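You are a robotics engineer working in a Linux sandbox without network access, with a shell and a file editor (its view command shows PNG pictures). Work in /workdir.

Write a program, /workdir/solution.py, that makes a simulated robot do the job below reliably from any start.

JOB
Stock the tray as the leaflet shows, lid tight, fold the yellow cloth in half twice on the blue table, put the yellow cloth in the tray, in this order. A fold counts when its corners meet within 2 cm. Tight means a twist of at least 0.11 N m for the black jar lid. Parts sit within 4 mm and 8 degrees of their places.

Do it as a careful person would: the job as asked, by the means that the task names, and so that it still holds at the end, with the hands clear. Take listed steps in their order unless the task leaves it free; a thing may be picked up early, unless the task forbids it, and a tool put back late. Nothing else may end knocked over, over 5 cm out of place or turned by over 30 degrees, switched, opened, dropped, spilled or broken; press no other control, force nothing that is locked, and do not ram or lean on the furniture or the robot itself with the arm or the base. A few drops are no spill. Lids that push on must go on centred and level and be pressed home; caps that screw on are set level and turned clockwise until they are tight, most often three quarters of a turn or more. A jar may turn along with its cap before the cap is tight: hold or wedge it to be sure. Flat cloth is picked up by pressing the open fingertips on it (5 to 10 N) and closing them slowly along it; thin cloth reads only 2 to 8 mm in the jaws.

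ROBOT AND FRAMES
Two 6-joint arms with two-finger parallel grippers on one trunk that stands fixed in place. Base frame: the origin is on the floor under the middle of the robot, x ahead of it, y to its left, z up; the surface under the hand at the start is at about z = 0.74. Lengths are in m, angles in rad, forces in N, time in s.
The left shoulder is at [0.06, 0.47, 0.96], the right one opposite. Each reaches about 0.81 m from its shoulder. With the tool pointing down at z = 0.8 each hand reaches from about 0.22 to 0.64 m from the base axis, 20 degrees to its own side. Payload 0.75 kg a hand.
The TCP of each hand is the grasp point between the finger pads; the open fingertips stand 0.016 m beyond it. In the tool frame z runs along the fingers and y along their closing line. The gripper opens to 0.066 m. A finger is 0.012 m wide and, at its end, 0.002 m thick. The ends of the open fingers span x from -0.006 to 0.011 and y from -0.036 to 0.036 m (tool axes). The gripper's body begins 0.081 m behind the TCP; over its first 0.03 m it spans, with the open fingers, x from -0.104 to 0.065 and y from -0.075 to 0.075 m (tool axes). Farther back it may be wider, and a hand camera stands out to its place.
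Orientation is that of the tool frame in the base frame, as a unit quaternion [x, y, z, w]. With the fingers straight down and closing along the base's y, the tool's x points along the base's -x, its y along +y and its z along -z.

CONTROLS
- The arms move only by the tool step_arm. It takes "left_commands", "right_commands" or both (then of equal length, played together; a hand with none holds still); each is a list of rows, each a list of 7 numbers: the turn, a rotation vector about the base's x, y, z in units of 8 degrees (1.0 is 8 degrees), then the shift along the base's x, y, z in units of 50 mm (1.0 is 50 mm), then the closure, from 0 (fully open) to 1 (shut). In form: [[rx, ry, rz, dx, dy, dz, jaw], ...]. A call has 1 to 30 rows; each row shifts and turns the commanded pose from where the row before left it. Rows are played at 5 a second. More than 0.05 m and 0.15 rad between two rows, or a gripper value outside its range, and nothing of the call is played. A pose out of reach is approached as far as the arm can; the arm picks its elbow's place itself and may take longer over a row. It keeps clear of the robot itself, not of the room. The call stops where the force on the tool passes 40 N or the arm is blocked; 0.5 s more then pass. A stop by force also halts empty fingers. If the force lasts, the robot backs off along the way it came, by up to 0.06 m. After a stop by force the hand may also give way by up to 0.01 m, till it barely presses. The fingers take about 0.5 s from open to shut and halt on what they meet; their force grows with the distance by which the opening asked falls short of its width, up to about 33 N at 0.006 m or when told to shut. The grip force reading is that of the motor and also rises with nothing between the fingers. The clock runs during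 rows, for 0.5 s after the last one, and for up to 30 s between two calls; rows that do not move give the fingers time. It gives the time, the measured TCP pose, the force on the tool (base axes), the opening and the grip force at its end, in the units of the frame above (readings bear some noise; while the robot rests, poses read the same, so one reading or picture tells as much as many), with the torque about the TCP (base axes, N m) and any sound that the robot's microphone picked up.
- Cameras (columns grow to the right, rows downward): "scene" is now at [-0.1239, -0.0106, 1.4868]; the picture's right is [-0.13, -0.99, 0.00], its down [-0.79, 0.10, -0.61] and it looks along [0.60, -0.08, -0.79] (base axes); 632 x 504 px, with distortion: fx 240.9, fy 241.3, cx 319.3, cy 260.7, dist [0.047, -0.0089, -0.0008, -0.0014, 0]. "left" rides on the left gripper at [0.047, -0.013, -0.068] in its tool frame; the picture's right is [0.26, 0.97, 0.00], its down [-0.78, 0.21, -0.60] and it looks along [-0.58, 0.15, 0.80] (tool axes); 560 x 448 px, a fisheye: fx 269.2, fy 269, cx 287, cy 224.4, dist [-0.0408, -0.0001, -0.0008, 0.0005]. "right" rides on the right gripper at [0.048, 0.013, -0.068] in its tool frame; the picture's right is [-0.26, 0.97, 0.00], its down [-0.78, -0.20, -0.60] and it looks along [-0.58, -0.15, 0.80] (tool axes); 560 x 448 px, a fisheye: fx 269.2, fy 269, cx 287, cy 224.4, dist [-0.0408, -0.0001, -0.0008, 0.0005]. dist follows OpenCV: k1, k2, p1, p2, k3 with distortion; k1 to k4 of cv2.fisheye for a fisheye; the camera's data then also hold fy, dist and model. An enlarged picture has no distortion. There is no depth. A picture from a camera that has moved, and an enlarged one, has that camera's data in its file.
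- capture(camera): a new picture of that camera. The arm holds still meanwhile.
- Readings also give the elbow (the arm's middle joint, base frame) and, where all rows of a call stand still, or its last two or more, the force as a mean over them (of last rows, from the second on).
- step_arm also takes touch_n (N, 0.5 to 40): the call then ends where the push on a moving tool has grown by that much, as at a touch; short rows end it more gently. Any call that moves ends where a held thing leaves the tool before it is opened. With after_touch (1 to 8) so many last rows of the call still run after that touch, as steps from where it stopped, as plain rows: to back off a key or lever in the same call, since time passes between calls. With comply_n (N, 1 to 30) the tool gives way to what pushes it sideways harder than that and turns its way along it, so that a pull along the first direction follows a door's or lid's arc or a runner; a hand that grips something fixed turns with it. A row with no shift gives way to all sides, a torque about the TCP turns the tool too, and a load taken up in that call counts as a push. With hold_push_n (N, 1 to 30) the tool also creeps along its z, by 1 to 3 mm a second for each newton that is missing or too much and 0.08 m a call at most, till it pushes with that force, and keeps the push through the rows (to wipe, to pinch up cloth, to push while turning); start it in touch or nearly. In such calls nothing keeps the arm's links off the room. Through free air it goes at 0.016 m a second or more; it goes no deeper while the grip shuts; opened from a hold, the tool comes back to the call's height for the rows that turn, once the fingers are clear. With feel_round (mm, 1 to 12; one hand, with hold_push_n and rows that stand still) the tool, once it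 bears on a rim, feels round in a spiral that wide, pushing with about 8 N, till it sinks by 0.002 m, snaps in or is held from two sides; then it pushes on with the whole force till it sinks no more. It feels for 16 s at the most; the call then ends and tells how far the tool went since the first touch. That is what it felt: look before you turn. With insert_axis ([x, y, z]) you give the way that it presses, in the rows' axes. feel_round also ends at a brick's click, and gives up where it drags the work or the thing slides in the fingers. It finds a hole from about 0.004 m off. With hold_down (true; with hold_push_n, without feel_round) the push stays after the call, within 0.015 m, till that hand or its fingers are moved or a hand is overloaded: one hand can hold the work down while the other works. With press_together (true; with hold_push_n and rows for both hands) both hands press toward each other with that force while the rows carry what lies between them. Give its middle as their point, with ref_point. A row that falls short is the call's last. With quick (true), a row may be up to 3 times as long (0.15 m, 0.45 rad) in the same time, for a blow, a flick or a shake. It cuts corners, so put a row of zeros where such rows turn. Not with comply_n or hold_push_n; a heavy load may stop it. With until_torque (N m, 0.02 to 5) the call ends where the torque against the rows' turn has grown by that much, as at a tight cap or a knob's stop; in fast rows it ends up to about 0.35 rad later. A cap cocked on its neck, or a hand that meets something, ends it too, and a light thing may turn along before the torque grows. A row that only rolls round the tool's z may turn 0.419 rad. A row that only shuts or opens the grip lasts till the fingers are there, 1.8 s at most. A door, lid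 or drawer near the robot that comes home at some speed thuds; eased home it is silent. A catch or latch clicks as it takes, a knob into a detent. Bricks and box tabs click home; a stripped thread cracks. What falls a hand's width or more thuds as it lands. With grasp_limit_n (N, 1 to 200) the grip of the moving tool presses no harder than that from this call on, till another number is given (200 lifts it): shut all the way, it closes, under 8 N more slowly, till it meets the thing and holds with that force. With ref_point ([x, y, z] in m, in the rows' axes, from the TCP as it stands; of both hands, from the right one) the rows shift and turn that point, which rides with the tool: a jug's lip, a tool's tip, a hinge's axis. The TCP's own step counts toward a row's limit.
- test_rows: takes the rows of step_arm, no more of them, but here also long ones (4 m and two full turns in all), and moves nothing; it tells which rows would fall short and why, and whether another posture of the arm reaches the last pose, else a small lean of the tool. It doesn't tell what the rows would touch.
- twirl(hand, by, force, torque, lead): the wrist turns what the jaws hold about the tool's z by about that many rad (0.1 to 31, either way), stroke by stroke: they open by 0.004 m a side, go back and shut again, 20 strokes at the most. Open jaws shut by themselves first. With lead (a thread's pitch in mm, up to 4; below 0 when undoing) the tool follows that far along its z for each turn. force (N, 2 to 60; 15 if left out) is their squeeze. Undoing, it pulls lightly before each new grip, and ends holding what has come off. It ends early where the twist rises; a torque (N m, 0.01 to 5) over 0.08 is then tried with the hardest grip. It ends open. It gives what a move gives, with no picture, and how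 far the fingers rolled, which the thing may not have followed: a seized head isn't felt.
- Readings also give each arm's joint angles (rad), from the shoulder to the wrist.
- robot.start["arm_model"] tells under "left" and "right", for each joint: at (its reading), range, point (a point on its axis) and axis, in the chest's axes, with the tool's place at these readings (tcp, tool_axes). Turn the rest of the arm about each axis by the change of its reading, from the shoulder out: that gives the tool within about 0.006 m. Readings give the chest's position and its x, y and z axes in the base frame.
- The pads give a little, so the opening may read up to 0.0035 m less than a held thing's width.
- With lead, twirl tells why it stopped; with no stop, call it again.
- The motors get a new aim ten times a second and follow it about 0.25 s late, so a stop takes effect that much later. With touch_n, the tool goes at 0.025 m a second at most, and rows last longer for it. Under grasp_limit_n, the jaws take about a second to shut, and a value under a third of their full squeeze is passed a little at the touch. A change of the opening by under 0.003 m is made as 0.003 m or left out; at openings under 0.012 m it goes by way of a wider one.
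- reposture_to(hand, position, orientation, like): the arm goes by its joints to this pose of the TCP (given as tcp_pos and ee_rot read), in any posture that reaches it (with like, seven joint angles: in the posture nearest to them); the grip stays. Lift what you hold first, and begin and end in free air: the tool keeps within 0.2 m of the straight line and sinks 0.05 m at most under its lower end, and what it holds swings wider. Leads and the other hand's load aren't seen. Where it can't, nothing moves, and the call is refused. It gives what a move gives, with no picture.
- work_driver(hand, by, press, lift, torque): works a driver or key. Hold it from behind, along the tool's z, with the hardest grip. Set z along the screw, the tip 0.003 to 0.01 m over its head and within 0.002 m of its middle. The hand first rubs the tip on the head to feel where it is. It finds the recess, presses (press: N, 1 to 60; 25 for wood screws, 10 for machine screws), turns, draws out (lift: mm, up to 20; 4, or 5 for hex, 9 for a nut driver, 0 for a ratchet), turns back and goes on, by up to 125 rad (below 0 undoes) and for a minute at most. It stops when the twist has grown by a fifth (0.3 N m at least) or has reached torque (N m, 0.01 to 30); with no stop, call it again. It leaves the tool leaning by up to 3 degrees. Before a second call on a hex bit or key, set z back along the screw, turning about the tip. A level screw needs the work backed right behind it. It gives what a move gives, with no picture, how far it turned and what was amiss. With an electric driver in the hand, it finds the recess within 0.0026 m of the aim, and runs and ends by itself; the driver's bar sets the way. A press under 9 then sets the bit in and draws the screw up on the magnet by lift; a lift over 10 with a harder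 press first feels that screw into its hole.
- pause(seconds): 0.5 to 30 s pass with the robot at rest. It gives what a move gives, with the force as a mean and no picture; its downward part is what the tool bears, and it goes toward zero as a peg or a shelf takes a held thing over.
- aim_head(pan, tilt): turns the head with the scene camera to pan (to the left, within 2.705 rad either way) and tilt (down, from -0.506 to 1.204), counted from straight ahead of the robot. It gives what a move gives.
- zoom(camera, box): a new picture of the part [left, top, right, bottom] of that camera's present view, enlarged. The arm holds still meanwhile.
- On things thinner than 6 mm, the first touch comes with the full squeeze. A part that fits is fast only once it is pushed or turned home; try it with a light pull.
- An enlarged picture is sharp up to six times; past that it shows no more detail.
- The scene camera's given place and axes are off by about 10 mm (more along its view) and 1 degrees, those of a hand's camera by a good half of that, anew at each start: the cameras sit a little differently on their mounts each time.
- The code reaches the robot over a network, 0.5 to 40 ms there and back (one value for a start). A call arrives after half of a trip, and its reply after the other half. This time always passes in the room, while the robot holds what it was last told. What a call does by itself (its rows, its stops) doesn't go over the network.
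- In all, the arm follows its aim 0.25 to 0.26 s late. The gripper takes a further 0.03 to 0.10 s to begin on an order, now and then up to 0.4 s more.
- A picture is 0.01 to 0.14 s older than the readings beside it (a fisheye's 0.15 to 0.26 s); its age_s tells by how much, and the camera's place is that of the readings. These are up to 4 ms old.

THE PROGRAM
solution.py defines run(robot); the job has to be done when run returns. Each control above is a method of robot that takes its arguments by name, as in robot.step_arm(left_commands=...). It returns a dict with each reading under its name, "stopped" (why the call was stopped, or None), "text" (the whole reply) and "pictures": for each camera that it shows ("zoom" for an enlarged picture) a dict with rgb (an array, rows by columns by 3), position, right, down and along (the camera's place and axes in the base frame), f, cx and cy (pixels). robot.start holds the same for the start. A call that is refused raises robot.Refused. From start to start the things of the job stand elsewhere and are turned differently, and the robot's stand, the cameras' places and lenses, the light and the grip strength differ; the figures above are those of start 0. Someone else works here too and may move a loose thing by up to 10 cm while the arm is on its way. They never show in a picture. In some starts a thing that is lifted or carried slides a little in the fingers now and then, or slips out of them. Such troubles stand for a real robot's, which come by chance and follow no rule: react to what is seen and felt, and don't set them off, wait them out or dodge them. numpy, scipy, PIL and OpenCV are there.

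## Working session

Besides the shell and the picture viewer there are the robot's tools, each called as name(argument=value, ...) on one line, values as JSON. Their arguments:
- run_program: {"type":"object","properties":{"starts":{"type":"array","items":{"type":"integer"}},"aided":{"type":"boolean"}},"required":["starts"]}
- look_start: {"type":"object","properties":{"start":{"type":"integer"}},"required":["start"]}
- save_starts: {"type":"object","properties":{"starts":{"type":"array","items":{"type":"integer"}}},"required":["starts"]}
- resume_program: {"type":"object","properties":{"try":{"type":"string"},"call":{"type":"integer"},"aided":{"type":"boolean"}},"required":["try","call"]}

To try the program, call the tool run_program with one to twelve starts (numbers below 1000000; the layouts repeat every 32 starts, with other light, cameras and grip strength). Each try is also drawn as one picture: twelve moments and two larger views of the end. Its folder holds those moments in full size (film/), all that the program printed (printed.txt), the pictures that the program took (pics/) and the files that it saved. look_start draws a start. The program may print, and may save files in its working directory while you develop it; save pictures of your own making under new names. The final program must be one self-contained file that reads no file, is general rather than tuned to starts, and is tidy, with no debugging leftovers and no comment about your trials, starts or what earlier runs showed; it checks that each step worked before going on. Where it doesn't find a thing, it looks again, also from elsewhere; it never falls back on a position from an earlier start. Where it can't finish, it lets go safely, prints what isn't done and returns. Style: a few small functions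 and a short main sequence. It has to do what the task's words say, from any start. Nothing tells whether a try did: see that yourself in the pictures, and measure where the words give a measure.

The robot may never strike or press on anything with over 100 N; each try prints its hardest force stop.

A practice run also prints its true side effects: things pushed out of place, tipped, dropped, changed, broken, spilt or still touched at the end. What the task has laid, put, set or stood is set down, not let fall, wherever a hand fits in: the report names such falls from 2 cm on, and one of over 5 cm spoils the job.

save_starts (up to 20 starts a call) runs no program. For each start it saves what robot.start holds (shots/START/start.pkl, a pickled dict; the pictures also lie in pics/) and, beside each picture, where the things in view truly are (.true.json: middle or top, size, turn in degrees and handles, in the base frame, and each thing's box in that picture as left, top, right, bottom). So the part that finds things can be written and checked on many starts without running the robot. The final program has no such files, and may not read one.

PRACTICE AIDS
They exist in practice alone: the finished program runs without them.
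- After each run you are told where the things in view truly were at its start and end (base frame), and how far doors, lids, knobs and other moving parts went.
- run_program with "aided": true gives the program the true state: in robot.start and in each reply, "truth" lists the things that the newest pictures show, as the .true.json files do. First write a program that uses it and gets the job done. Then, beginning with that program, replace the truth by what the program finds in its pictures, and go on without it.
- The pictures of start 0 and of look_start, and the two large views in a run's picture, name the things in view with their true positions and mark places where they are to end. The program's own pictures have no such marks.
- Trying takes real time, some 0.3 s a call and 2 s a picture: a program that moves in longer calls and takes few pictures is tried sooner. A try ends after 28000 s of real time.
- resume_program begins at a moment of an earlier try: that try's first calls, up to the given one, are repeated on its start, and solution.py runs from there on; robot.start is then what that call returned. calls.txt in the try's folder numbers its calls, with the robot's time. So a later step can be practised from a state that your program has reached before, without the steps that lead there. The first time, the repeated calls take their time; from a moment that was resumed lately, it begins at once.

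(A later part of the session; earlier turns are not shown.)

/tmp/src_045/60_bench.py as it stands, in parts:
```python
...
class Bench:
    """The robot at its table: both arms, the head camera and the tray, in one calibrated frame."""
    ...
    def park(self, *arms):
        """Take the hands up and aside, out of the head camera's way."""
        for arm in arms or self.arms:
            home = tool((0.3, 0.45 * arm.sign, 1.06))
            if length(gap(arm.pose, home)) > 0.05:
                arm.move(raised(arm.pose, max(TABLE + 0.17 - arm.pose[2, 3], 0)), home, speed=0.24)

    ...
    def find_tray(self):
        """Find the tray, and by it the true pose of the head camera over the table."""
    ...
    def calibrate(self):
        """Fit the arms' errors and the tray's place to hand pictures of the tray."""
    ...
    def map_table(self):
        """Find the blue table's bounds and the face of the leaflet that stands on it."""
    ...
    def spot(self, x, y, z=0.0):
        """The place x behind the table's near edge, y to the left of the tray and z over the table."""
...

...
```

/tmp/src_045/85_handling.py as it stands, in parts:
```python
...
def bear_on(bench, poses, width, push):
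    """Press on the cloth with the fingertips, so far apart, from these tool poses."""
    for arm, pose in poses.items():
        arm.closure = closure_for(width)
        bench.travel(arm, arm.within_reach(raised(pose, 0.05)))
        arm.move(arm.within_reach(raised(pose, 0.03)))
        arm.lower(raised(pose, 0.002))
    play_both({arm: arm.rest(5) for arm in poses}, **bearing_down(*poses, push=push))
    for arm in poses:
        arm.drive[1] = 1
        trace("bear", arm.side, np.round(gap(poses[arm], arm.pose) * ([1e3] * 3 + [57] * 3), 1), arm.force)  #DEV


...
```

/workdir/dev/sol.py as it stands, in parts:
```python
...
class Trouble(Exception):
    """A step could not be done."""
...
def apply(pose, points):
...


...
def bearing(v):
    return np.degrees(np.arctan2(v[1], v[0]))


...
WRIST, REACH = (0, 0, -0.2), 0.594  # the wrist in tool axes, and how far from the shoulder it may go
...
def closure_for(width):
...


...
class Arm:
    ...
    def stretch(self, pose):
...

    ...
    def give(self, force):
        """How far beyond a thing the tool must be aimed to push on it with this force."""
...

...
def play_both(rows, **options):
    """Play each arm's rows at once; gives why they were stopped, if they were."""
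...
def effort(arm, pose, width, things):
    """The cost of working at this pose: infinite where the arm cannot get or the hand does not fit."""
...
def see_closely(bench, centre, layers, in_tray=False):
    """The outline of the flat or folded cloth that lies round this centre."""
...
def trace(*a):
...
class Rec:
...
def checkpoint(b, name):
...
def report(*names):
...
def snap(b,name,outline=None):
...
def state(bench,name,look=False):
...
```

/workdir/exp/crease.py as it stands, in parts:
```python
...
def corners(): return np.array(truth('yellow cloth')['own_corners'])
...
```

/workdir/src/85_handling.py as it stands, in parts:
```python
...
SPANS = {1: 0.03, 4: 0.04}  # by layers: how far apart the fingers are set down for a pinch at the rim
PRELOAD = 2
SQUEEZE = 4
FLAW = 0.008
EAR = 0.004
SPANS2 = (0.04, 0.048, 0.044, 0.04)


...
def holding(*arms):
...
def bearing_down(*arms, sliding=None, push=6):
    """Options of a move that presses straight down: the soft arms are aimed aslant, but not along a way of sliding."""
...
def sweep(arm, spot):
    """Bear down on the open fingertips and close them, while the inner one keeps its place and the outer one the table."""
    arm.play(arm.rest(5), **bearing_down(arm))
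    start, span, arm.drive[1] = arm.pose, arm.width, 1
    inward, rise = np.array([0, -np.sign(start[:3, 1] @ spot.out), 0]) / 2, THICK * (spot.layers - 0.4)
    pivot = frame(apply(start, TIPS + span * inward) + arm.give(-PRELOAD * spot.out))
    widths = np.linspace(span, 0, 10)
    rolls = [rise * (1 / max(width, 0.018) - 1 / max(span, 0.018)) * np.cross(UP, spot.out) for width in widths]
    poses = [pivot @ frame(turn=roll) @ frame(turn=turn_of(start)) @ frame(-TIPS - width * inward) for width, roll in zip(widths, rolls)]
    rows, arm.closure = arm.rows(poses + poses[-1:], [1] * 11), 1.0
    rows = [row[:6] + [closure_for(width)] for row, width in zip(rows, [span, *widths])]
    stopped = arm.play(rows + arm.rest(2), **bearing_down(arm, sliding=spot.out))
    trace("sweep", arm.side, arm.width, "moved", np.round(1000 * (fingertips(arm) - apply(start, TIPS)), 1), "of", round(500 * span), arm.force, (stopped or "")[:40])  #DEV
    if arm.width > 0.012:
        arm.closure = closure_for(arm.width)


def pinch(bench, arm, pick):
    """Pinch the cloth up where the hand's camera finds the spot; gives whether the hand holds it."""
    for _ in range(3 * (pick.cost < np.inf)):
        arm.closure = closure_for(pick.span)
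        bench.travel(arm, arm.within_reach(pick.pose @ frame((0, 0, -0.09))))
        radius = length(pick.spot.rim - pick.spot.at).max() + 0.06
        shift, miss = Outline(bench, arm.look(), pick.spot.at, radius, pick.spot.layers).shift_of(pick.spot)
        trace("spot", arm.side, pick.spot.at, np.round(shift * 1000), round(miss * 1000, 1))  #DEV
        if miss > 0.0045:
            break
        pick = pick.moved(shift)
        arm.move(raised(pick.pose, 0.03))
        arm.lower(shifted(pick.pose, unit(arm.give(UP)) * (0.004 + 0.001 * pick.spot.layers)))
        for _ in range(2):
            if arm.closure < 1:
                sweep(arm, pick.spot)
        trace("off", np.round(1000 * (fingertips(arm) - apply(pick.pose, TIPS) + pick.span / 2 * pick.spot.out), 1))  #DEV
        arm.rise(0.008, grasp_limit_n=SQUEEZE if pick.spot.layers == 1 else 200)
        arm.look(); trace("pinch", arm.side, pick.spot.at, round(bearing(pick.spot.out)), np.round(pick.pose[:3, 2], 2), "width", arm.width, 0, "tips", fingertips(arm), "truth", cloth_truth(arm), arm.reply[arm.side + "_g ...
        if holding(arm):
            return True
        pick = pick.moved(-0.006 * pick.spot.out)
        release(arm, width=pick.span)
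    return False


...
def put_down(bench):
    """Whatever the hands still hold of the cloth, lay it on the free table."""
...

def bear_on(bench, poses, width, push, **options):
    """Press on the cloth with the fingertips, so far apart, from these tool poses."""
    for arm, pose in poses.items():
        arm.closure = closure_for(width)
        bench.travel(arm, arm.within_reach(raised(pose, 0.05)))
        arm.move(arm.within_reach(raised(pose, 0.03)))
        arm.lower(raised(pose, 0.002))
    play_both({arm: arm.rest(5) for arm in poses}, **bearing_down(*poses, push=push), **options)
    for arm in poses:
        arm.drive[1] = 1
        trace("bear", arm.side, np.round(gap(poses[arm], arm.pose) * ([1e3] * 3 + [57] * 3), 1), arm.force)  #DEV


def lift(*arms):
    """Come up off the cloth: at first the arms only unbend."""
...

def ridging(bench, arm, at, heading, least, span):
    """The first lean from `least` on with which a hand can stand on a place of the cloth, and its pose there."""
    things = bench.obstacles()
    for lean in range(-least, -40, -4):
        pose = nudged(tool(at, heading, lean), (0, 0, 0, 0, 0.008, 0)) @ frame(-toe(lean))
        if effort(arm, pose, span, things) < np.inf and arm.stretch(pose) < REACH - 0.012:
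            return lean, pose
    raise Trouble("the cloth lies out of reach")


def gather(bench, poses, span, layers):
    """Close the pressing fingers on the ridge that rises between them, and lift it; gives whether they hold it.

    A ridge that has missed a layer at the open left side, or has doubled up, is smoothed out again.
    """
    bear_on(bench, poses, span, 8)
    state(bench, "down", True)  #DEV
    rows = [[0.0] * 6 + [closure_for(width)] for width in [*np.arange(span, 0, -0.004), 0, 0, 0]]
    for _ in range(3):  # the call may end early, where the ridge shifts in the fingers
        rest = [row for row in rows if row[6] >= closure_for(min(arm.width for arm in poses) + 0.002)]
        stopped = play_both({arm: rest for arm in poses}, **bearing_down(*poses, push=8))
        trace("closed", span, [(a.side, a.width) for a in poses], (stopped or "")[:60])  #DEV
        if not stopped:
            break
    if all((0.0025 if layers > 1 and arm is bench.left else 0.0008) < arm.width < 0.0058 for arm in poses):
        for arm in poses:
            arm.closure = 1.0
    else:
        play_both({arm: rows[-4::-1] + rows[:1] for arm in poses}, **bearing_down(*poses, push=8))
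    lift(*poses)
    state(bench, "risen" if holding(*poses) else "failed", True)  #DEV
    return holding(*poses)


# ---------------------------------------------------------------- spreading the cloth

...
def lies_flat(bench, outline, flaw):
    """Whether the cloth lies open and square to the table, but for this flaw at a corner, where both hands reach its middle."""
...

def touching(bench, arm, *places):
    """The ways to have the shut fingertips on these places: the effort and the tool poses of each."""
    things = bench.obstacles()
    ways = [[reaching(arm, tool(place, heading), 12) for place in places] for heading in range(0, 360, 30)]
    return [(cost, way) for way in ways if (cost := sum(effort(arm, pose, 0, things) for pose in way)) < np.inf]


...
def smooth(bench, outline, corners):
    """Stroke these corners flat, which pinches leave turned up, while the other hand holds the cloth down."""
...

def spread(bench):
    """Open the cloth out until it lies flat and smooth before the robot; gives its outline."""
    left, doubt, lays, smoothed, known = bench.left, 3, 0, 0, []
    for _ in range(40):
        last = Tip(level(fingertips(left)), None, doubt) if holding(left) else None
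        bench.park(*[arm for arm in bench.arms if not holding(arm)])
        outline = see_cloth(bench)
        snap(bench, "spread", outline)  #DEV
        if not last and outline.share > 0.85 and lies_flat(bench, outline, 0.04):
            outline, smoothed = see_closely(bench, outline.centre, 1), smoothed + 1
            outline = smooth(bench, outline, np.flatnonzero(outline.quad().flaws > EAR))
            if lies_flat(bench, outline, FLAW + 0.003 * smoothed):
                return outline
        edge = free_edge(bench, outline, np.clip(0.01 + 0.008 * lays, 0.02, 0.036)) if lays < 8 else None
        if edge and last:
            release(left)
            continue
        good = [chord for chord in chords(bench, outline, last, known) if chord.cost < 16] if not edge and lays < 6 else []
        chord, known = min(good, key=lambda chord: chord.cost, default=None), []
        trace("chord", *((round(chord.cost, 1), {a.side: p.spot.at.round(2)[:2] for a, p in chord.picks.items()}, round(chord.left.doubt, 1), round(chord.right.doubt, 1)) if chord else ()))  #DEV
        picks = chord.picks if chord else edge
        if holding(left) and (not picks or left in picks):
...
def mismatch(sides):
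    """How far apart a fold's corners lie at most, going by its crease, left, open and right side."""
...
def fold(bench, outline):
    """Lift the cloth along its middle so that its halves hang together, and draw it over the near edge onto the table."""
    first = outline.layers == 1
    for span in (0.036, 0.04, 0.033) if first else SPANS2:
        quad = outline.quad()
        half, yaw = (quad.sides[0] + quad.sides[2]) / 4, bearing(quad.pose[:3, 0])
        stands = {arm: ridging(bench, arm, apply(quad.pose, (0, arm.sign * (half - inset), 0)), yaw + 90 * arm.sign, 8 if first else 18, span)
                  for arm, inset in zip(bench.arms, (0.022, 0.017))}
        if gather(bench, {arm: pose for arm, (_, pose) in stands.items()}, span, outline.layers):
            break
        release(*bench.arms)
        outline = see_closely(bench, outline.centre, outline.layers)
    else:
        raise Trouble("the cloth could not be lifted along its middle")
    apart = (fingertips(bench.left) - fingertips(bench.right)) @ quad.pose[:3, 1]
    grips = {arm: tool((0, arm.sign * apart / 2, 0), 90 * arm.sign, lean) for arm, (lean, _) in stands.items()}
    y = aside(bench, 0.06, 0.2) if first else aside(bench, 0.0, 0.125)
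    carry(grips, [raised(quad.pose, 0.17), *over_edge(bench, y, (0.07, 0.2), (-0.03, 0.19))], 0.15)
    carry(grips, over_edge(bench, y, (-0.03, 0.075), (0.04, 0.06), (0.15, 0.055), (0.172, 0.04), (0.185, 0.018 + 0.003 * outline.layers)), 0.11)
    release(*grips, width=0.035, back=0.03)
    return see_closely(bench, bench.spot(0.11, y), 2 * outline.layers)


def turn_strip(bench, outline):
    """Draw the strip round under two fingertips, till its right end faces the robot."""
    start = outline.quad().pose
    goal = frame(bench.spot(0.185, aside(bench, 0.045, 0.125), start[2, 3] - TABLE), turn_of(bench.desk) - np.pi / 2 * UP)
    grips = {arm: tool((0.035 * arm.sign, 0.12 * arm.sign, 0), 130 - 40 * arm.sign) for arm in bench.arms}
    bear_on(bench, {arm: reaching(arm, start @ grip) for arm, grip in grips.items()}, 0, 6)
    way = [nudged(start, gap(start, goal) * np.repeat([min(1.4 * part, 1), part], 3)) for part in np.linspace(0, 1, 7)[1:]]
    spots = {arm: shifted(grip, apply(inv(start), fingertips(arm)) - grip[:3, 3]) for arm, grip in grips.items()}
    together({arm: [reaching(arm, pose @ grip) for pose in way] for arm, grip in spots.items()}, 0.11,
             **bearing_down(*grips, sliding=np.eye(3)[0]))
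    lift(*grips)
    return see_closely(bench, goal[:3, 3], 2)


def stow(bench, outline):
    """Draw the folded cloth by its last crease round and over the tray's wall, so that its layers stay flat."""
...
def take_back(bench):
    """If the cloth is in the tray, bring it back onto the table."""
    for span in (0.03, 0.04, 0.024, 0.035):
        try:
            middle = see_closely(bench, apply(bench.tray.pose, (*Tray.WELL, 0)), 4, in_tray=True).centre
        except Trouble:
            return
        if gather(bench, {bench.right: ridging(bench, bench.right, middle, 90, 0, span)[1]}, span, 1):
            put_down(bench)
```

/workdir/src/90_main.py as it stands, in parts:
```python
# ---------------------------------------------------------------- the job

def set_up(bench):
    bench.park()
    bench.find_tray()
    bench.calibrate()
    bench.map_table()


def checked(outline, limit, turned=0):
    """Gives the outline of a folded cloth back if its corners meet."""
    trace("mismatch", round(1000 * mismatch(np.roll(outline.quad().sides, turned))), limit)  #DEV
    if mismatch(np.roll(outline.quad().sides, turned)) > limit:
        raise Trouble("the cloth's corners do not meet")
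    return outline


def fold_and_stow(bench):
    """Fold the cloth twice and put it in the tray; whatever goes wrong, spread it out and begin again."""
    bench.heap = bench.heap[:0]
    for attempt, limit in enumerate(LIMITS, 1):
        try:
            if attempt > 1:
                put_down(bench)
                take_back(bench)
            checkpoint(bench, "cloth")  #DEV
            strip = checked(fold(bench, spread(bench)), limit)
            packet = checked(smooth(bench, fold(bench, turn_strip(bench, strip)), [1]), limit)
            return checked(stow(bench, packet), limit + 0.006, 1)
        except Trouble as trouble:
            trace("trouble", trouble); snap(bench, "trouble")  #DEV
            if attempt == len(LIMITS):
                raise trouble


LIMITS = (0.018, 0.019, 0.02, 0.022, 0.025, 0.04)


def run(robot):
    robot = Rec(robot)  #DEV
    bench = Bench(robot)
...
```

```bash
cd /workdir; cat dev/h45c.py; python3 dev/h45c.py 045;  python3 dev/h45c.py 046; sed -n 1,258p src/30_arm.py
```

```text
from h44 import *
for f in sorted(glob.glob(f'runs/{sys.argv[1]}_start*/log.txt')):
    E=events(f)
    for i,e in enumerate(E):
        if e[0]=='seen2' and E[i-1][0]=='risen':
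            flat,down,risen=E[i-3:i]; c=flat[1]; o=np.argsort(c[:,0]); near,far=o[:2],o[2:]; near,far=near[np.argsort(-c[near,1])],far[np.argsort(-c[far,1])]
            t=np.array([a[1] for a in down[2]])*1000; r=np.array([a[1] for a in risen[2]])*1000; d=down[1]; g=e[1][near]-e[1][far]; u=np.cross(t[0]-t[1],[0,0,1]); u/=np.linalg.norm(u)
            print(f.split('/')[1][9:].ljust(4),'pred',I((d[near]+d[far]-2*t)@u),'risen',I((risen[1][near]+risen[1][far]-2*r)@u),'len',I((d[far]-d[near])@u),'wid n,f',I([d[near[0],1]-d[near[1],1],d[far[0],1]-d[far[1],1]]),'top-bottom L',I(g[0]).ljust(14),'R',I(g[1]))
194  pred [-10,9]    risen [-7,0]     len [307,312]  wid n,f [315,306]  top-bottom L [-9,3,17]      R [1,2,6]   
194  pred [5,-9]     risen [0,-7]     len [314,305]  wid n,f [308,304]  top-bottom L [-5,-11,4]     R [-5,-3,13]
196  pred [18,16]    risen [9,16]     len [312,311]  wid n,f [310,314]  top-bottom L [-4,-9,12]     R [0,-1,2]  
200  pred [0,12]     risen [-1,12]    len [304,309]  wid n,f [312,304]  top-bottom L [-4,3,9]       R [8,13,3]  
200  pred [11,21]    risen [16,14]    len [310,306]  wid n,f [310,312]  top-bottom L [1,1,1]        R [8,12,2]  
27   pred [19,0]     risen [17,5]     len [303,300]  wid n,f [313,293]  top-bottom L [9,-14,9]      R [-9,-30,-5]
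27   pred [19,-12]   risen [16,-8]    len [287,292]  wid n,f [298,308]  top-bottom L [4,-27,16]     R [-2,-11,9]
28   pred [-16,-7]   risen [-13,-2]   len [307,305]  wid n,f [313,304]  top-bottom L [-7,3,2]       R [2,9,2]   
29   pred [-10,-15]  risen [-9,-9]    len [313,285]  wid n,f [314,303]  top-bottom L [-8,-3,2]      R [5,0,9]   
30   pred [-21,0]    risen [-19,-5]   len [314,307]  wid n,f [308,314]  top-bottom L [-6,-2,2]      R [4,10,18] 
82   pred [-18,-3]   risen [-9,-3]    len [307,311]  wid n,f [315,294]  top-bottom L [-3,4,7]       R [-2,3,4]  
82   pred [0,-4]     risen [-16,6]    len [306,313]  wid n,f [315,308]  top-bottom L [-9,-16,12]    R [6,-15,-1]
87   pred [6,-6]     risen [0,-8]     len [306,308]  wid n,f [292,302]  top-bottom L [7,-22,0]      R [-3,-3,6] 
87   pred [13,-14]   risen [4,-7]     len [297,304]  wid n,f [306,306]  top-bottom L [11,-12,11]    R [-8,-7,3] 
28   pred [-3,-14]   risen [-2,-10]   len [310,316]  wid n,f [312,311]  top-bottom L [1,-2,15]      R [-4,3,2]  
30   pred [-7,-6]    risen [-4,-12]   len [314,312]  wid n,f [314,307]  top-bottom L [5,-6,3]       R [0,-2,5]  
# ---------------------------------------------------------------- arms

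OPEN = 0.066
WRIST, REACH = (0, 0, -0.2), 0.594  # the wrist in tool axes, and how far from the shoulder it may go
PINCH, TIPS = np.array([0.002, 0, 0.01]), np.array([0.002, 0, 0.016])  # in tool axes: where the fingers hold, and end
BODY = np.array([(-0.12, 0, -0.081), (0.068, 0, -0.058), (0, 0.078, -0.08), (0, -0.078, -0.08)])  # its corners
JOINTS = [0, 1, 3, 4, 5, 6]
SLACK = np.array([1.5, 13, 5, 2, 2.5, 1.5]) * 1e-3  # how far friction lets each joint trail its aim (rad)
STIFFNESS = np.array([60, 265, 227, 10, 37, 10])  # of each joint (N m/rad)
# spread of an arm's errors: joint zeros, place and turn of its base, place and turn of its camera
ARM_SPREAD = np.r_[0.03, 0.02, 0.02, 0.08, 0.04, 0.05, [0.004] * 3, [0.01] * 3, [0.006] * 3, [0.008] * 3]


def closure_for(width):
    return float(np.clip(1 - width / OPEN, 0, 1))


def hand_distance(points, width):
    """Rough distance of points (tool axes) from a gripper that is open by `width`."""
    x, y, z = np.moveaxis(points, -1, 0)
    y, back = np.abs(y), 0.016 - z
    out = y - width / 2

    def box(x0, x1, half, z0, z1):
        return np.max([x0 - x, x - x1, y - half, z0 - z, z - z1], 0)

    fingers = np.max([-back, back - 0.1, -out, 0.9 * (out - np.minimum(0.003 + 0.48 * back, 0.04)),
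                      -x - 0.006 - 0.2 * back, 0.9 * (x - np.minimum(0.007 + 0.45 * back, 0.035))], 0)
    return np.min([fingers, box(-0.035, 0.04, 0.078, -0.25, -0.08), box(0.035, 0.068, 0.028, -0.1, -0.058),
                   box(-0.12, 0, 0.026, -0.15, -0.081)], 0)


class Arm:
    """One arm: its calibrated kinematics and its moves. All poses are true poses, not readings."""

    def __init__(self, robot, side):
        self.robot, self.side = robot, side
        model = robot.start["arm_model"][side]
        chest = np.array(robot.start["chest position"])
        self.zero = np.array(model["at"])[JOINTS]
        self.pivots = np.array(model["point"])[JOINTS] + chest
        self.axes = unit(np.array(model["axis"])[JOINTS])
        self.home = frame(model["tcp"] + chest, Rotation.from_matrix(np.array(model["tool_axes"]).T).as_rotvec())
        self.shoulder = self.pivots[1]
        self.sign = np.sign(self.shoulder[1])
        self.limits = np.array(model["range"])[JOINTS] + [0.04, -0.04]
        self.limits[2, 0] = 0.6  # never quite stretched out
        self.error = np.zeros(len(ARM_SPREAD))
        self.camera = inv(self.read_pose(robot.start)) @ stated_pose(robot.start["pictures"][side])
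        self.reply, self.closure, self.drive, self.push = robot.start, 0.0, np.zeros(6), 0.0

    def read_pose(self, reply):
        return frame(reply[self.side + "_tcp_pos"], Rotation.from_quat(reply[self.side + "_ee_rot"]).as_rotvec())

    def chain(self, q):
        """Nominal tool pose and Jacobian at the joint angles q."""
        pose, pivots, axes = np.eye(4), [], []
        for pivot, axis, angle in zip(self.pivots, self.axes, q - self.zero):
            pivots.append(apply(pose, pivot))
            axes.append(pose[:3, :3] @ axis)
            link = frame(turn=axis * angle)
            link[:3, 3] = pivot - link[:3, :3] @ pivot
            pose = pose @ link
        pose = pose @ self.home
        return pose, np.vstack([np.cross(axes, pose[:3, 3] - np.array(pivots)).T, np.transpose(axes)])

    def base(self, error):
        return frame(self.shoulder + error[6:9], error[9:12]) @ frame(-self.shoulder)

    def correction(self, q, error):
        """What turns a pose read at the joint angles q into the true one."""
        return self.base(error) @ self.chain(q + error[:6])[0] @ inv(self.chain(q)[0])

    def camera_correction(self, q, error):
        read = self.chain(q)[0]
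        mount = nudged(self.camera, error[12:]) @ inv(self.camera)
        return self.correction(q, error) @ read @ mount @ inv(read)

    @property
    def q(self):
        return np.array(self.reply[self.side + "_joint angles"])[JOINTS]

    @property
    def pose(self):
        return self.correction(self.q, self.error) @ self.read_pose(self.reply)

    @property
    def width(self):
        return self.reply[self.side + "_grip_width"]

    @property
    def force(self):
        return np.array(self.reply[self.side + "_ft_force"])

    def pose_at(self, q):
        return self.base(self.error) @ self.chain(q + self.error[:6])[0]

    def joints_for(self, pose, q=None):
        """Joint readings at which the tool has this pose, searched from q, and whether it gets there."""
        pose = inv(self.base(self.error)) @ pose
        if q is None:
            wrist, sense = apply(pose, WRIST) - self.shoulder, self.axes[0, 2]
            elbow = 0.2 + 2 * np.arccos(min(length(wrist) / 0.606, 0.99))
            shoulder = 1.47 - elbow / 2 - np.arcsin(wrist[2] / length(wrist))
            q = np.array([np.radians(bearing(wrist)) * sense, shoulder, elbow, 0, 0, 0])
            q[3:] = Rotation.from_rotvec(turn_of(inv(self.chain(q)[0]) @ pose)).as_euler("ZYZ") * [sense, 1, sense]
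        else:
            q = q + self.error[:6]
        for _ in range(20):
            now, jacobian = self.chain(q)
            miss = gap(now, pose)
            if length(miss) < 1e-5:
                break
            step = np.linalg.solve(jacobian.T @ jacobian + 1e-5 * np.eye(6), jacobian.T @ miss)
            q = q + step * min(1, 0.4 / np.abs(step).max())
        return q - self.error[:6], length(miss) < 1e-3

    def stretch(self, pose):
        return length(apply(pose, WRIST) - self.shoulder)

    def strain(self, pose):
        """How awkward this pose is for the arm: 0 at ease, infinite out of reach."""
        if not 0.22 < self.stretch(pose) < REACH:
            return np.inf
        q, found = self.joints_for(pose)
        if not found or q[4] < 0.25 or np.any(q < self.limits[:, 0]) or np.any(q > self.limits[:, 1]):
            return np.inf
        return max(self.stretch(pose) - 0.55, 0) * 25 + max(0.6 - q[4], 0) * 3 + (q[3] / 2) ** 2 + (q[5] / 2.5) ** 2

    def within_reach(self, pose):
        out = apply(pose, WRIST) - self.shoulder
        level = length(out[:2])
        return shifted(pose, -np.r_[out[:2], 0] / level * max(level - np.sqrt((REACH - 0.002) ** 2 - out[2] ** 2), 0))

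    def swing(self, start, end):
        """Poses on the way from start to end when the joints turn evenly."""
        a, b = self.joints_for(start, self.q)[0], self.joints_for(end)[0]
        way = gap(start, end)
        count = int(max(length(way[:3]) / 0.04, np.abs(b - a).max() / 0.13, length(way[3:]) / 0.13)) + 1
        return [self.pose_at(a + (b - a) * k / count) for k in range(count + 1)]

    def aim(self, q):
        """The commanded pose that holds the joints at q against sag, friction and what the hand pushes down on."""
        sag = np.array([0, -0.012 - 0.016 * np.sin(q[1] + 0.2), -0.01, 0, 0.002, 0])
        bend = -self.push * self.chain(q)[1][2] / STIFFNESS if self.push else 0
        return self.chain(q + sag + bend + SLACK * self.drive)[0]

    def rows(self, poses, counts, push=0.0):
        """Rows that take the tool through these poses, with so many rows for each, pushing down with this force."""
        true, q, rows = self.pose, self.joints_for(self.pose, self.q)[0], []
        aim, self.push = self.aim(q), push
        for pose, count in zip(poses, counts):
            for k in range(1, count + 1):
                before, q = q, self.joints_for(nudged(true, gap(true, pose) * k / count), q)[0]
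                self.drive = np.where(np.abs(q - before) > 0.001, np.sign(q - before), self.drive)
                step, aim = gap(aim, self.aim(q)), self.aim(q)
                parts = int(max(length(step[:3]) / 0.049, length(step[3:]) / 0.145)) + 1
                rows += [np.r_[step[3:] / np.radians(8), step[:3] / 0.05] / parts] * parts
            true = pose
        return [[*map(float, row), self.closure] for row in rows]

    def counts(self, poses, speed):
        """How many rows each leg through the poses takes at this speed."""
        ways = [gap(start, end) for start, end in zip([self.pose, *poses], poses)]
        return [int(max(length(way[:3]) * 5, length(way[3:]) * 1.6) / speed) + 1 for way in ways]

    def play(self, rows, **options):
        return play_both({self: rows}, **options)

    def rest(self, count=1):
        return [[0.0] * 6 + [self.closure]] * count

    def move(self, *poses, speed=0.2, **options):
        """Go through the poses in straight lines; gives why the move was stopped, if it was."""
        stopped = self.play(self.rows(poses, self.counts(poses, speed)), **options)
        trace("move", self.side, np.round(poses[-1][:3, 3], 4), np.round(gap(poses[-1], self.pose) * ([1e3] * 3 + [57] * 3), 1), self.force, self.width, stopped or "")  #DEV
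        return stopped

    def lower(self, pose):
        """Go down to the pose in shrinking steps that correct sideways; gives whether nothing halted the hand."""
        stalls = 0
        while (height := self.pose[2, 3] - pose[2, 3]) > 0.0012 and stalls < 3:
            down, push = min(height, max(height / 2, 0.004), 0.015), self.force[2]
            stopped = self.move(raised(pose, height - down), speed=0.08)
            stalled = self.pose[2, 3] - pose[2, 3] > height - 0.3 * down
            stalls = 3 if stopped or stalled and self.force[2] > max(push, 0) + 10 else (stalls + 1) * stalled
        return height < 0.004

    def rise(self, height, **options):
        """Come up off what the hand bears on: at first the arm only unbends."""
        start, back = self.pose, unit(self.give(UP))
        for _ in range(4):
            if self.pose[2, 3] < start[2, 3] + 0.001:
                self.move(shifted(self.pose, 0.009 * back), speed=0.1)
        self.move(raised(start, height), speed=0.1, **options)

    def way(self, direction):
        """A true direction in the axes of the rows."""
        q = self.joints_for(shifted(self.pose, 0.005 * direction), self.q)[0]
        return unit(gap(self.chain(self.joints_for(self.pose, self.q)[0])[0], self.chain(q)[0])[:3])

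    def give(self, force):
        """How far beyond a thing the tool must be aimed to push on it with this force."""
        slopes = self.chain(self.q)[1][:3]
        return slopes @ (force @ slopes / STIFFNESS)

    def press(self, force, rows=None, **options):
        """Bear down with this force, at rest or through the rows; being soft, the arm is aimed aslant for it."""
        axis = self.way(-UP) if "feel_round" in options else unit(self.give(-UP))
        stopped = self.play(rows or self.rest(5), hold_push_n=force, insert_axis=axis.tolist(), **options)
        trace("press", self.side, np.round(self.pose[:3, 3], 4), self.force, self.reply[self.side + "_ft_torque"], self.width, (stopped or "")[:70])  #DEV
        self.drive[1] = 1
        return stopped

    def ease(self):
        """Take the push away again, without lifting."""
        for _ in range(4):
            if self.force[2] > 5:
                self.play([[0.0, 0.0, 0.0, *map(float, self.give(UP * min(self.force[2] - 2, 12)) / 0.05), self.closure]])

    def grip(self, width, wait=4, **options):
        self.closure = closure_for(width)
        self.play(self.rest(wait), **options)
        return self.width

    def look(self, box=None):
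        self.play(self.rest())
        q = self.q
        if box is None:
            picture = self.robot.capture(camera=self.side)["pictures"][self.side]
        else:
            picture = self.robot.zoom(camera=self.side, box=box)["pictures"]["zoom"]
        view = View(picture, self.camera_correction(q, self.error), self.pose, self.width)
        view.q = q
        return view


def play_both(rows, **options):
    """Play each arm's rows at once; gives why they were stopped, if they were."""
    most = max(map(len, rows.values()))
    for i in range(0, most, 30):
        reply = next(iter(rows)).robot.step_arm(**options, **{
            arm.side + "_commands": (rows[arm] + arm.rest(most))[i:min(i + 30, most)] for arm in rows})
        for arm in rows:
            arm.reply = reply
        if reply["stopped"]:
            break
    return reply["stopped"]


def together(paths, speed=0.2, **options):
    """Take both hands through their poses at once; `paths` gives equally many for each arm."""
    counts = np.max([arm.counts(poses, speed) for arm, poses in paths.items()], 0)
    stopped = play_both({arm: arm.rows(poses, counts) for arm, poses in paths.items()}, **options)
    for arm, poses in paths.items(): trace("move2", arm.side, np.round(poses[-1][:3, 3], 4), np.round(gap(poses[-1], arm.pose) * ([1e3] * 3 + [57] * 3), 1), arm.force, arm.width, stopped or "")  #DEV
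    return stopped
```

```bash
cd /workdir; cp -r src /tmp/src_046; python3 - <<'E'
import re
p='src/85_handling.py'; t=open(p).read()
def sub(a,b):
    global t
    assert t.count(a)==1,(a,t.count(a)); t=t.replace(a,b)
def cut(a,b):
    global t
    i=t.index(a); j=t.index(b,i); t=t[:i]+t[j:]
sub('''PRELOAD = 2
SQUEEZE = 4
FLAW = 0.008
EAR = 0.004
SPANS2 = (0.04, 0.048, 0.044, 0.04)
''','''# by layers and hand, for the ridge of a fold: the fingers' span, their inset from the side and their offset from the middle
RIDGES = {1: ((0.036, 0.022, 0), (0.036, 0.017, 0)), 2: ((0.04, 0.022, -0.0025), (0.036, 0.017, 0.004))}
''')
sub("arm.give(-PRELOAD * spot.out)","arm.give(-2 * spot.out)")
sub("grasp_limit_n=SQUEEZE if","grasp_limit_n=4 if")
cut("def touching(","def spread(")
sub('''def bear_on(bench, poses, width, push, **options):
    """Press on the cloth with the fingertips, so far apart, from these tool poses."""
    for arm, pose in poses.items():
        arm.closure = closure_for(width)
''','''def bear_on(bench, poses, spans, push):
    """Press on the cloth with the fingertips, so far apart, from these tool poses."""
    for (arm, pose), span in zip(poses.items(), spans):
        arm.closure = closure_for(span)
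''')
sub("**bearing_down(*poses, push=push), **options)","**bearing_down(*poses, push=push))")
sub("def ridging(bench, arm, at, heading, least, span):","def ridging(bench, arm, at, heading, least):")
sub("if effort(arm, pose, span, things) < np.inf and arm.stretch(pose) < REACH - 0.012","if effort(arm, pose, 0.04, things) < np.inf and arm.stretch(pose) < REACH - 0.012")
i=t.index("def gather("); j=t.index("# ---------------------------------------------------------------- spreading")
t=t[:i]+'''def gather(bench, poses, spans, layers):
    """Close the pressing fingers on the ridge that rises between them, and lift it; gives whether they hold it.

    A ridge that has missed a layer at the open left side is smoothed out again.
    """
    def jaws(widths):
        rows = {arm: [[0.0] * 6 + [max(closure_for(width), arm.closure)] for width in widths] for arm in poses}
        return play_both(rows, **bearing_down(*poses, push=8))

    bear_on(bench, poses, spans, 8)
    state(bench, "down", True)  #DEV
    for _ in range(3):  # the call may end early, where the ridge shifts in the fingers
        stopped = jaws([*np.arange(min(arm.width for arm in poses), 0, -0.004), 0, 0, 0])
        trace("closed", spans, [(a.side, a.width) for a in poses], (stopped or "")[:60])  #DEV
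        if not stopped:
            break
    if all((0.0025 if layers > 1 and arm is bench.left else 0.0008) < arm.width < 0.0095 for arm in poses):
        for arm in poses:
            arm.closure = 1.0
    else:
        jaws(np.arange(0.004, max(spans) + 0.008, 0.004))
    lift(*poses)
    state(bench, "risen" if holding(*poses) else "failed", True)  #DEV
    return holding(*poses)


'''+t[j:]
sub('''    """Open the cloth out until it lies flat and smooth before the robot; gives its outline."""
    left, doubt, lays, smoothed, known = bench.left, 3, 0, 0, []''','''    """Open the cloth out until it lies flat before the robot; gives its outline."""
    left, doubt, lays, flaw, known = bench.left, 3, 0, 0.0115, []''')
sub('''            outline, smoothed = see_closely(bench, outline.centre, 1), smoothed + 1
            outline = smooth(bench, outline, np.flatnonzero(outline.quad().flaws > EAR))
            if lies_flat(bench, outline, FLAW + 0.003 * smoothed):
                return outline
''','''            outline = see_closely(bench, outline.centre, 1)
            if lies_flat(bench, outline, flaw):
                return outline
            flaw += 0.003  # a kink that has set may never come out
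''')
sub('''    for span in (0.036, 0.04, 0.033) if first else SPANS2:
        quad = outline.quad()
        half, yaw = (quad.sides[0] + quad.sides[2]) / 4, bearing(quad.pose[:3, 0])
        stands = {arm: ridging(bench, arm, apply(quad.pose, (0, arm.sign * (half - inset), 0)), yaw + 90 * arm.sign, 8 if first else 18, span)
                  for arm, inset in zip(bench.arms, (0.022, 0.017))}
        if gather(bench, {arm: pose for arm, (_, pose) in stands.items()}, span, outline.layers):
''','''    spans, insets, offsets = np.transpose(RIDGES[outline.layers])
    for wider in 0, 0.004, 0.007, 0.002:
        quad = outline.quad()
        half, yaw = (quad.sides[0] + quad.sides[2]) / 4, bearing(quad.pose[:3, 0])
        stands = {arm: ridging(bench, arm, apply(quad.pose, (x, arm.sign * (half - inset), 0)), yaw + 90 * arm.sign, 8 if first else 18)
                  for arm, inset, x in zip(bench.arms, insets, offsets)}
        if gather(bench, {arm: pose for arm, (_, pose) in stands.items()}, spans + wider, outline.layers):
''')
sub("for arm, grip in grips.items()}, 0, 6)","for arm, grip in grips.items()}, (0, 0), 6)")
sub("{bench.right: ridging(bench, bench.right, middle, 90, 0, span)[1]}, span, 1)","{bench.right: ridging(bench, bench.right, middle, 90, 0)[1]}, [span], 1)")
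open(p,'w').write(t)

open('src/90_main.py','w').write('''# ---------------------------------------------------------------- the job

PATIENCE = 3000  # the robot's time after which the cloth is not begun anew


def set_up(bench):
    bench.park()
    bench.find_tray()
    bench.calibrate()
    bench.map_table()


def fold_twice(bench, limit):
    """Spread the cloth, fold it twice and stow it; gives the mismatch of its corners. A fold beyond the limit is given up."""
    def checked(outline, limit):
        miss = mismatch(outline)
        trace("mismatch", round(1000 * miss), limit)  #DEV
        if miss > limit and bench.time < PATIENCE:
            raise Trouble("the cloth's corners do not meet")
        return miss

    strip = fold(bench, spread(bench))
    checked(strip, limit)
    packet = fold(bench, turn_strip(bench, strip))
    return max(checked(packet, limit), checked(stow(bench, packet), limit + 0.01))


def fold_and_stow(bench):
    """Whatever goes wrong with the cloth, bring it back onto the table and begin again."""
    bench.heap = bench.heap[:0]
    for attempt in range(8):
        try:
            if attempt:
                put_down(bench)
                take_back(bench)
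            checkpoint(bench, "cloth")  #DEV
            miss = fold_twice(bench, 0.024 + 0.003 * attempt)
            return print(f"The cloth is in the tray; its corners seem {1000 * miss:.0f} mm apart" + ", too far" * bool(miss > 0.02))
        except (Trouble, ValueError, bench.robot.Refused) as trouble:
            trace("trouble", trouble); snap(bench, "trouble")  #DEV
            if attempt == 7 or bench.time > PATIENCE:
                raise


def run(robot):
    robot = Rec(robot)  #DEV
    bench = Bench(robot)
    jar, lid, *others = bench.parts
    steps = [("find the tray", set_up), ("stock the jar", stock, jar), ("set its lid on", stock, lid), ("tighten the lid", tighten, lid),
             *[("stock the " + part.name, stock, part) for part in others], ("fold the cloth and put it in the tray", fold_and_stow)]
    while steps:
        _, step, *things = steps[0]
        try:
            step(bench, *things)
        except (Trouble, ValueError, robot.Refused) as trouble:
            print(f"Stopped: {trouble}. Not done: " + "; ".join(name for name, *_ in steps))
            return put_down(bench)
        trace("done", steps[0][0]); report() if "stick" in steps[0][0] else 0; checkpoint(bench, "step")  #DEV
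        steps.pop(0)
''')
E
cat src/60_bench.py | sed -n 1,209p
```

```text
# ---------------------------------------------------------------- the bench: calibration and map

LEAFLET_UP = np.array([0.55, 0, 1])  # the slope of the leaflet's face
TRUNK = (0.175, 0.835)  # x of the front and z of the top of the deck between the arms


def looking(wrist, target, heading):
    """Tool pose with the wrist at a given place and the hand camera turned to the target."""
    pose = tool(wrist, heading)
    for _ in range(3):
        have, want = pose[:3, :3] @ unit((-0.35, 0, 0.94)), unit(target - apply(pose, (0.047, 0, 0.132)))
        pose = nudged(pose, np.r_[0, 0, 0, np.cross(have, want)])
    return pose @ frame((0, 0, 0.2))


class Bench:
    """The robot at its table: both arms, the head camera and the tray, in one calibrated frame."""

    # wrist places and headings from which each hand camera looks at the tray to calibrate its arm
    SIGHTS = {"right": [((0.23, -0.40, 1.12), 10), ((0.23, -0.16, 1.04), 10), ((0.23, -0.16, 1.04), 90),
                        ((0.50, -0.18, 1.06), 90), ((0.50, -0.18, 1.11), -60), ((0.51, -0.40, 1.06), -30)],
              "left": [((0.30, 0.20, 1.14), 10), ((0.21, -0.05, 1.06), 10), ((0.21, -0.06, 1.02), -95),
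                       ((0.39, 0.02, 1.06), -125), ((0.46, 0.10, 1.06), 10), ((0.48, 0.20, 1.06), -40)]}

    def __init__(self, robot):
        self.robot = robot
        self.left, self.right = self.arms = Arm(robot, "left"), Arm(robot, "right")
        self.head, self.correction, self.tray = None, np.eye(4), None
        self.bounds, self.desk, self.leaflet, self.heap = None, None, None, np.zeros((0, 3))
        self.parts = make_parts()
        self.loose = list(self.parts)

    def park(self, *arms):
        """Take the hands up and aside, out of the head camera's way."""
        for arm in arms or self.arms:
            home = tool((0.3, 0.45 * arm.sign, 1.06))
            if length(gap(arm.pose, home)) > 0.05:
                arm.move(raised(arm.pose, max(TABLE + 0.17 - arm.pose[2, 3], 0)), home, speed=0.24)

    def look(self, centre=None, radius=0.1):
        """A head picture: the whole view, or enlarged to a ball of this radius."""
        if centre is None:
            self.head = self.robot.capture(camera="scene")["pictures"]["scene"]
            return View(self.head, self.correction)
        whole = View(self.head, self.correction)
        size = np.array(whole.rgb.shape[1::-1])
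        depth = (centre - whole.eye) @ whole.pose[:3, 2]
        half = size * np.clip(self.head["f"] * radius / depth / size[1], 1 / 14, 0.49)
        middle = np.clip(whole.project(centre), half, size - half)
        box = [int(round(v)) for v in np.r_[middle - half, middle + half]]
        return View(self.robot.zoom(camera="scene", box=box)["pictures"]["zoom"], self.correction)

    def find_tray(self):
        """Find the tray, and by it the true pose of the head camera over the table."""
        for pan, tilt in ((0.0, 0.88), (-0.35, 0.8), (0.35, 0.95)):
            self.robot.aim_head(pan=pan, tilt=tilt)
            self.tray = Tray(rough_tray(self.look()))
            view = self.look(self.tray.pose[:3, 3], 0.19)
            x, share = fit_shape([view], self.tray, lambda x: [view.pose @ inv(nudged(view.pose, x)) @ self.tray.pose],
                                 [0.03] * 6, reaches=(24, 12, 8, 5, 3, 2))
            trace("head", np.round(x * ([1e3] * 3 + [57] * 3), 1), share)  #DEV
            if share[0] > 0.5:
                self.correction = nudged(view.pose, x) @ inv(view.pose)
                return
        raise Trouble("the tray was not found")

    def track_tray(self):
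        """Follow the tray if it has been moved; gives the picture of it."""
        for attempt in range(2):
            start = rough_tray(self.look()) if attempt else self.tray.pose
            view = self.look(start[:3, 3], 0.19)
            x, share = fit_shape([view], self.tray, lambda x: [nudged(start, np.r_[x[:2], 0, 0, 0, x[2]])],
                                 [0.02, 0.02, 0.05], reaches=(12, 8, 5, 3, 2))
            move = nudged(start, np.r_[x[:2], 0, 0, 0, x[2]]) @ inv(self.tray.pose)
            trace("tray", share, np.round(x * 1000, 1))  #DEV
            if share[0] > 0.45:
                if length(apply(move, self.tray.hole("stick")) - self.tray.hole("stick")) > 0.002:
                    self.move_tray(move)
                break
        return view

    def move_tray(self, move):
        for thing in [self.tray] + [part for part in self.parts if part not in self.loose]:
            thing.pose = move @ thing.pose

    def calibrate(self):
        """Fit the arms' errors and the tray's place to hand pictures of the tray."""
        views, first = [], self.tray.pose
        for arm in self.arms:
            for wrist, heading in self.SIGHTS[arm.side]:
                arm.move(looking(wrist, apply(first, (0.03, 0, 0.02)), heading), speed=0.24)
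                views.append((arm, arm.look()))
            self.park(arm)
        self.fit(views)

    def fit(self, views):
        first = self.tray.pose

        def parts(x):
            return {self.left: x[:18], self.right: x[18:36]}, nudged(first, np.r_[x[36:38], 0, 0, 0, x[38]])

        def place(x):
            errors, tray = parts(x)
            return [inv(arm.camera_correction(view.q, errors[arm])) @ tray for arm, view in views]

        x, shares = fit_shape([view for _, view in views], self.tray, place, np.r_[ARM_SPREAD, ARM_SPREAD, 0.02, 0.02, 0.03],
                              reaches=(45, 30, 20, 12, 8, 5, 3, 2))
        errors, self.tray.pose = parts(x)
        self.left.error, self.right.error = errors[self.left], errors[self.right]
        self.correction = self.tray.pose @ inv(first) @ self.correction
        trace("calibrated", np.round(shares, 2), self.tray.pose[:3, 3], np.degrees(turn_of(self.tray.pose)))  #DEV
        for arm in self.arms: trace(arm.side, np.round(np.degrees(arm.error[:6]), 2), np.round(arm.error[6:] * 1000, 1))  #DEV
        if np.median(shares.reshape(2, -1), 1).min() < 0.55:
            raise Trouble("the hand cameras could not make out the tray")

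    def map_table(self):
        """Find the blue table's bounds and the face of the leaflet that stands on it."""
        view, grid = self.look(), plane_grid((0.1, -0.8), (1.1, 0.8), 0.005, TABLE)
        pixels = view.project(grid)
        blue = (sample(view.likeness("table"), pixels) > 0.3) & view.contains(pixels)
        blue = grid[largest(blue) > 0]
        self.bounds = ConvexHull(blue[:, :2]).equations
        along = frame(turn=np.radians(wrapped(4 * cv2.minAreaRect(np.float32(blue[:, :2]))[2]) / 4) * UP)
        self.desk = along @ frame((np.percentile(apply(inv(along), blue)[:, 0], 0.5), 0, TABLE))
        trace("desk", self.desk[:3, 3], np.degrees(turn_of(self.desk)[2]))  #DEV
        view = self.look(apply(self.tray.pose, (0.2, 0.2, 0.05)), 0.25)
        places = plane_grid(*apply(self.tray.pose, [(0.1, 0, 0), (0.3, 0.5, 0)])[:, :2], 0.005, TABLE).reshape(-1, 3)
        white, along = view.likeness("white"), np.linspace(0.01, 0.1, 8)[:, None]
        face = np.r_[along * (0, -2, 0) + 0.006 * LEAFLET_UP, along * LEAFLET_UP + (0, -0.006, 0)]
        beside = np.r_[along * (0, -2, 0) - (0.008, 0, 0), along * LEAFLET_UP + (0, 0.008, 0)]
        best = (-np.inf, None)
        for turn in (frame(turn=np.radians(yaw) * UP) for yaw in range(-12, 13, 2)):
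            on, off = (sample(white, view.project(places[:, None] + apply(turn, p))).mean(1) for p in (face, beside))
            best = max(best, ((on - off).max(), shifted(turn, places[(on - off).argmax()])), key=lambda b: b[0])
        trace("leaflet", best[0], best[1][:3, 3], np.degrees(turn_of(best[1])[2]))  #DEV
        self.leaflet = apply(best[1], [(0, -y, 0) + z * LEAFLET_UP for y in np.linspace(0, 0.42, 29)
                                       for z in np.linspace(0, 0.265, 20)])

    def on_table(self, points, margin=0.0):
        return (np.asarray(points)[..., :2] @ self.bounds[:, :2].T + self.bounds[:, 2]).max(-1) < -margin

    def spot(self, x, y, z=0.0):
        """The place x behind the table's near edge, y to the left of the tray and z over the table."""
        return apply(self.desk, (x, y + apply(inv(self.desk), self.tray.surface(0.02))[:, 1].max(), z))

    def table_places(self, step, margin=0.0):
        """Places on the table that the tray and the leaflet leave free."""
        places = plane_grid((0.15, -0.6), (0.85, 0.7), step, TABLE).reshape(-1, 3)
        places = places[self.on_table(places, margin) & ~self.tray.covers(places, margin)]
        return places[cKDTree(self.leaflet[:, :2]).query(places[:, :2])[0] > 0.012 + margin]

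    def overlook(self):
        """Pictures of the table and the tray, the head's first, each with the places to search in it."""
        self.park()
        tray_view = self.track_tray()
        on_table, on_tray = self.table_places(0.004, 0.004), self.tray.surface(0.004)
        yield self.look(apply(self.tray.pose, (0.05, 0.33, 0.02)), 0.36), on_table
        yield tray_view, on_tray[on_tray[:, 2] < TABLE + 0.01]
        yield tray_view, on_tray[on_tray[:, 2] > TABLE + 0.01]
        for arm, y in ((self.left, 0.4), (self.right, 0.15), (self.left, 0.2)):
            target = apply(self.tray.pose, (0, y, 0))
            self.travel(arm, looking(target + 0.38 * UP + 0.12 * unit(arm.shoulder - target), target,
                                     bearing(target - arm.shoulder)))
            view = arm.look()
            self.park(arm)
            yield view, on_table

    def survey(self, wanted, distrust=False):
        """Map the cloth and the loose parts anew, looking from elsewhere too until the wanted part is found."""
        for i, (view, places) in enumerate(self.overlook()):
            if i == 0:
                grid = plane_grid((0.15, -0.6), (0.85, 0.7), 0.01, TABLE + 0.01)
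                cloth = (sample(view.likeness("cloth"), view.project(grid)) > 0.3) & self.on_table(grid)
                depth = cv2.distanceTransform(largest(cloth & ~self.tray.covers(grid, 0.03)), cv2.DIST_L2, 3)
                self.heap = (grid + np.minimum(0.012 * depth, 0.055)[..., None] * UP)[depth > 0]
            for part in self.loose if i == 0 else [wanted]:
                pose = part.search(view, places)
                part.pose = part.pose if pose is None and (i or part is not wanted) else pose
            if wanted.pose is not None and (i or not distrust):
                return
        if wanted.pose is None:
            raise Trouble(f"the {wanted.name} was not found")

    def obstacles(self, but=None):
        parts = [apply(part.pose, part.surface()[0]) for part in self.parts if part is not but and part.pose is not None]
        return np.concatenate([self.tray.surface(), self.leaflet, self.heap, *parts])

    def travel(self, arm, goal, load=None):
        """Go to the goal over whatever is in the way. `load` is a carried part and its pose in the tool."""
        things = self.obstacles(load and load[0])
        tree = cKDTree(things)
        carried = apply(load[1], load[0].surface(0.01)[0]) if load else np.zeros((1, 3))
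        start, level = arm.pose, max(arm.pose[2, 3], goal[2, 3])
        for lift in np.arange(0, 0.25, 0.02):
            ends = [arm.within_reach(raised(pose, level + lift - pose[2, 3])) for pose in (start, goal)]
            way = arm.swing(*ends)
            if all(clearance(pose, arm.width, things) > 0.015 and tree.query(apply(pose, carried))[0].min() > 0.022
                   and pose[2, 3] > level - 0.02 for pose in way):
                break
        return arm.move(*way, goal, speed=0.24)


def clearance(pose, width, things):
    """How far the hand is from these points, and its body from the table and the robot's trunk."""
    x, _, z = apply(pose, BODY).T
    body = min(z.min() - TABLE, np.maximum(x - TRUNK[0], z - TRUNK[1]).min()) - 0.008
    return min(hand_distance(apply(inv(pose), things), width).min(), body)
```

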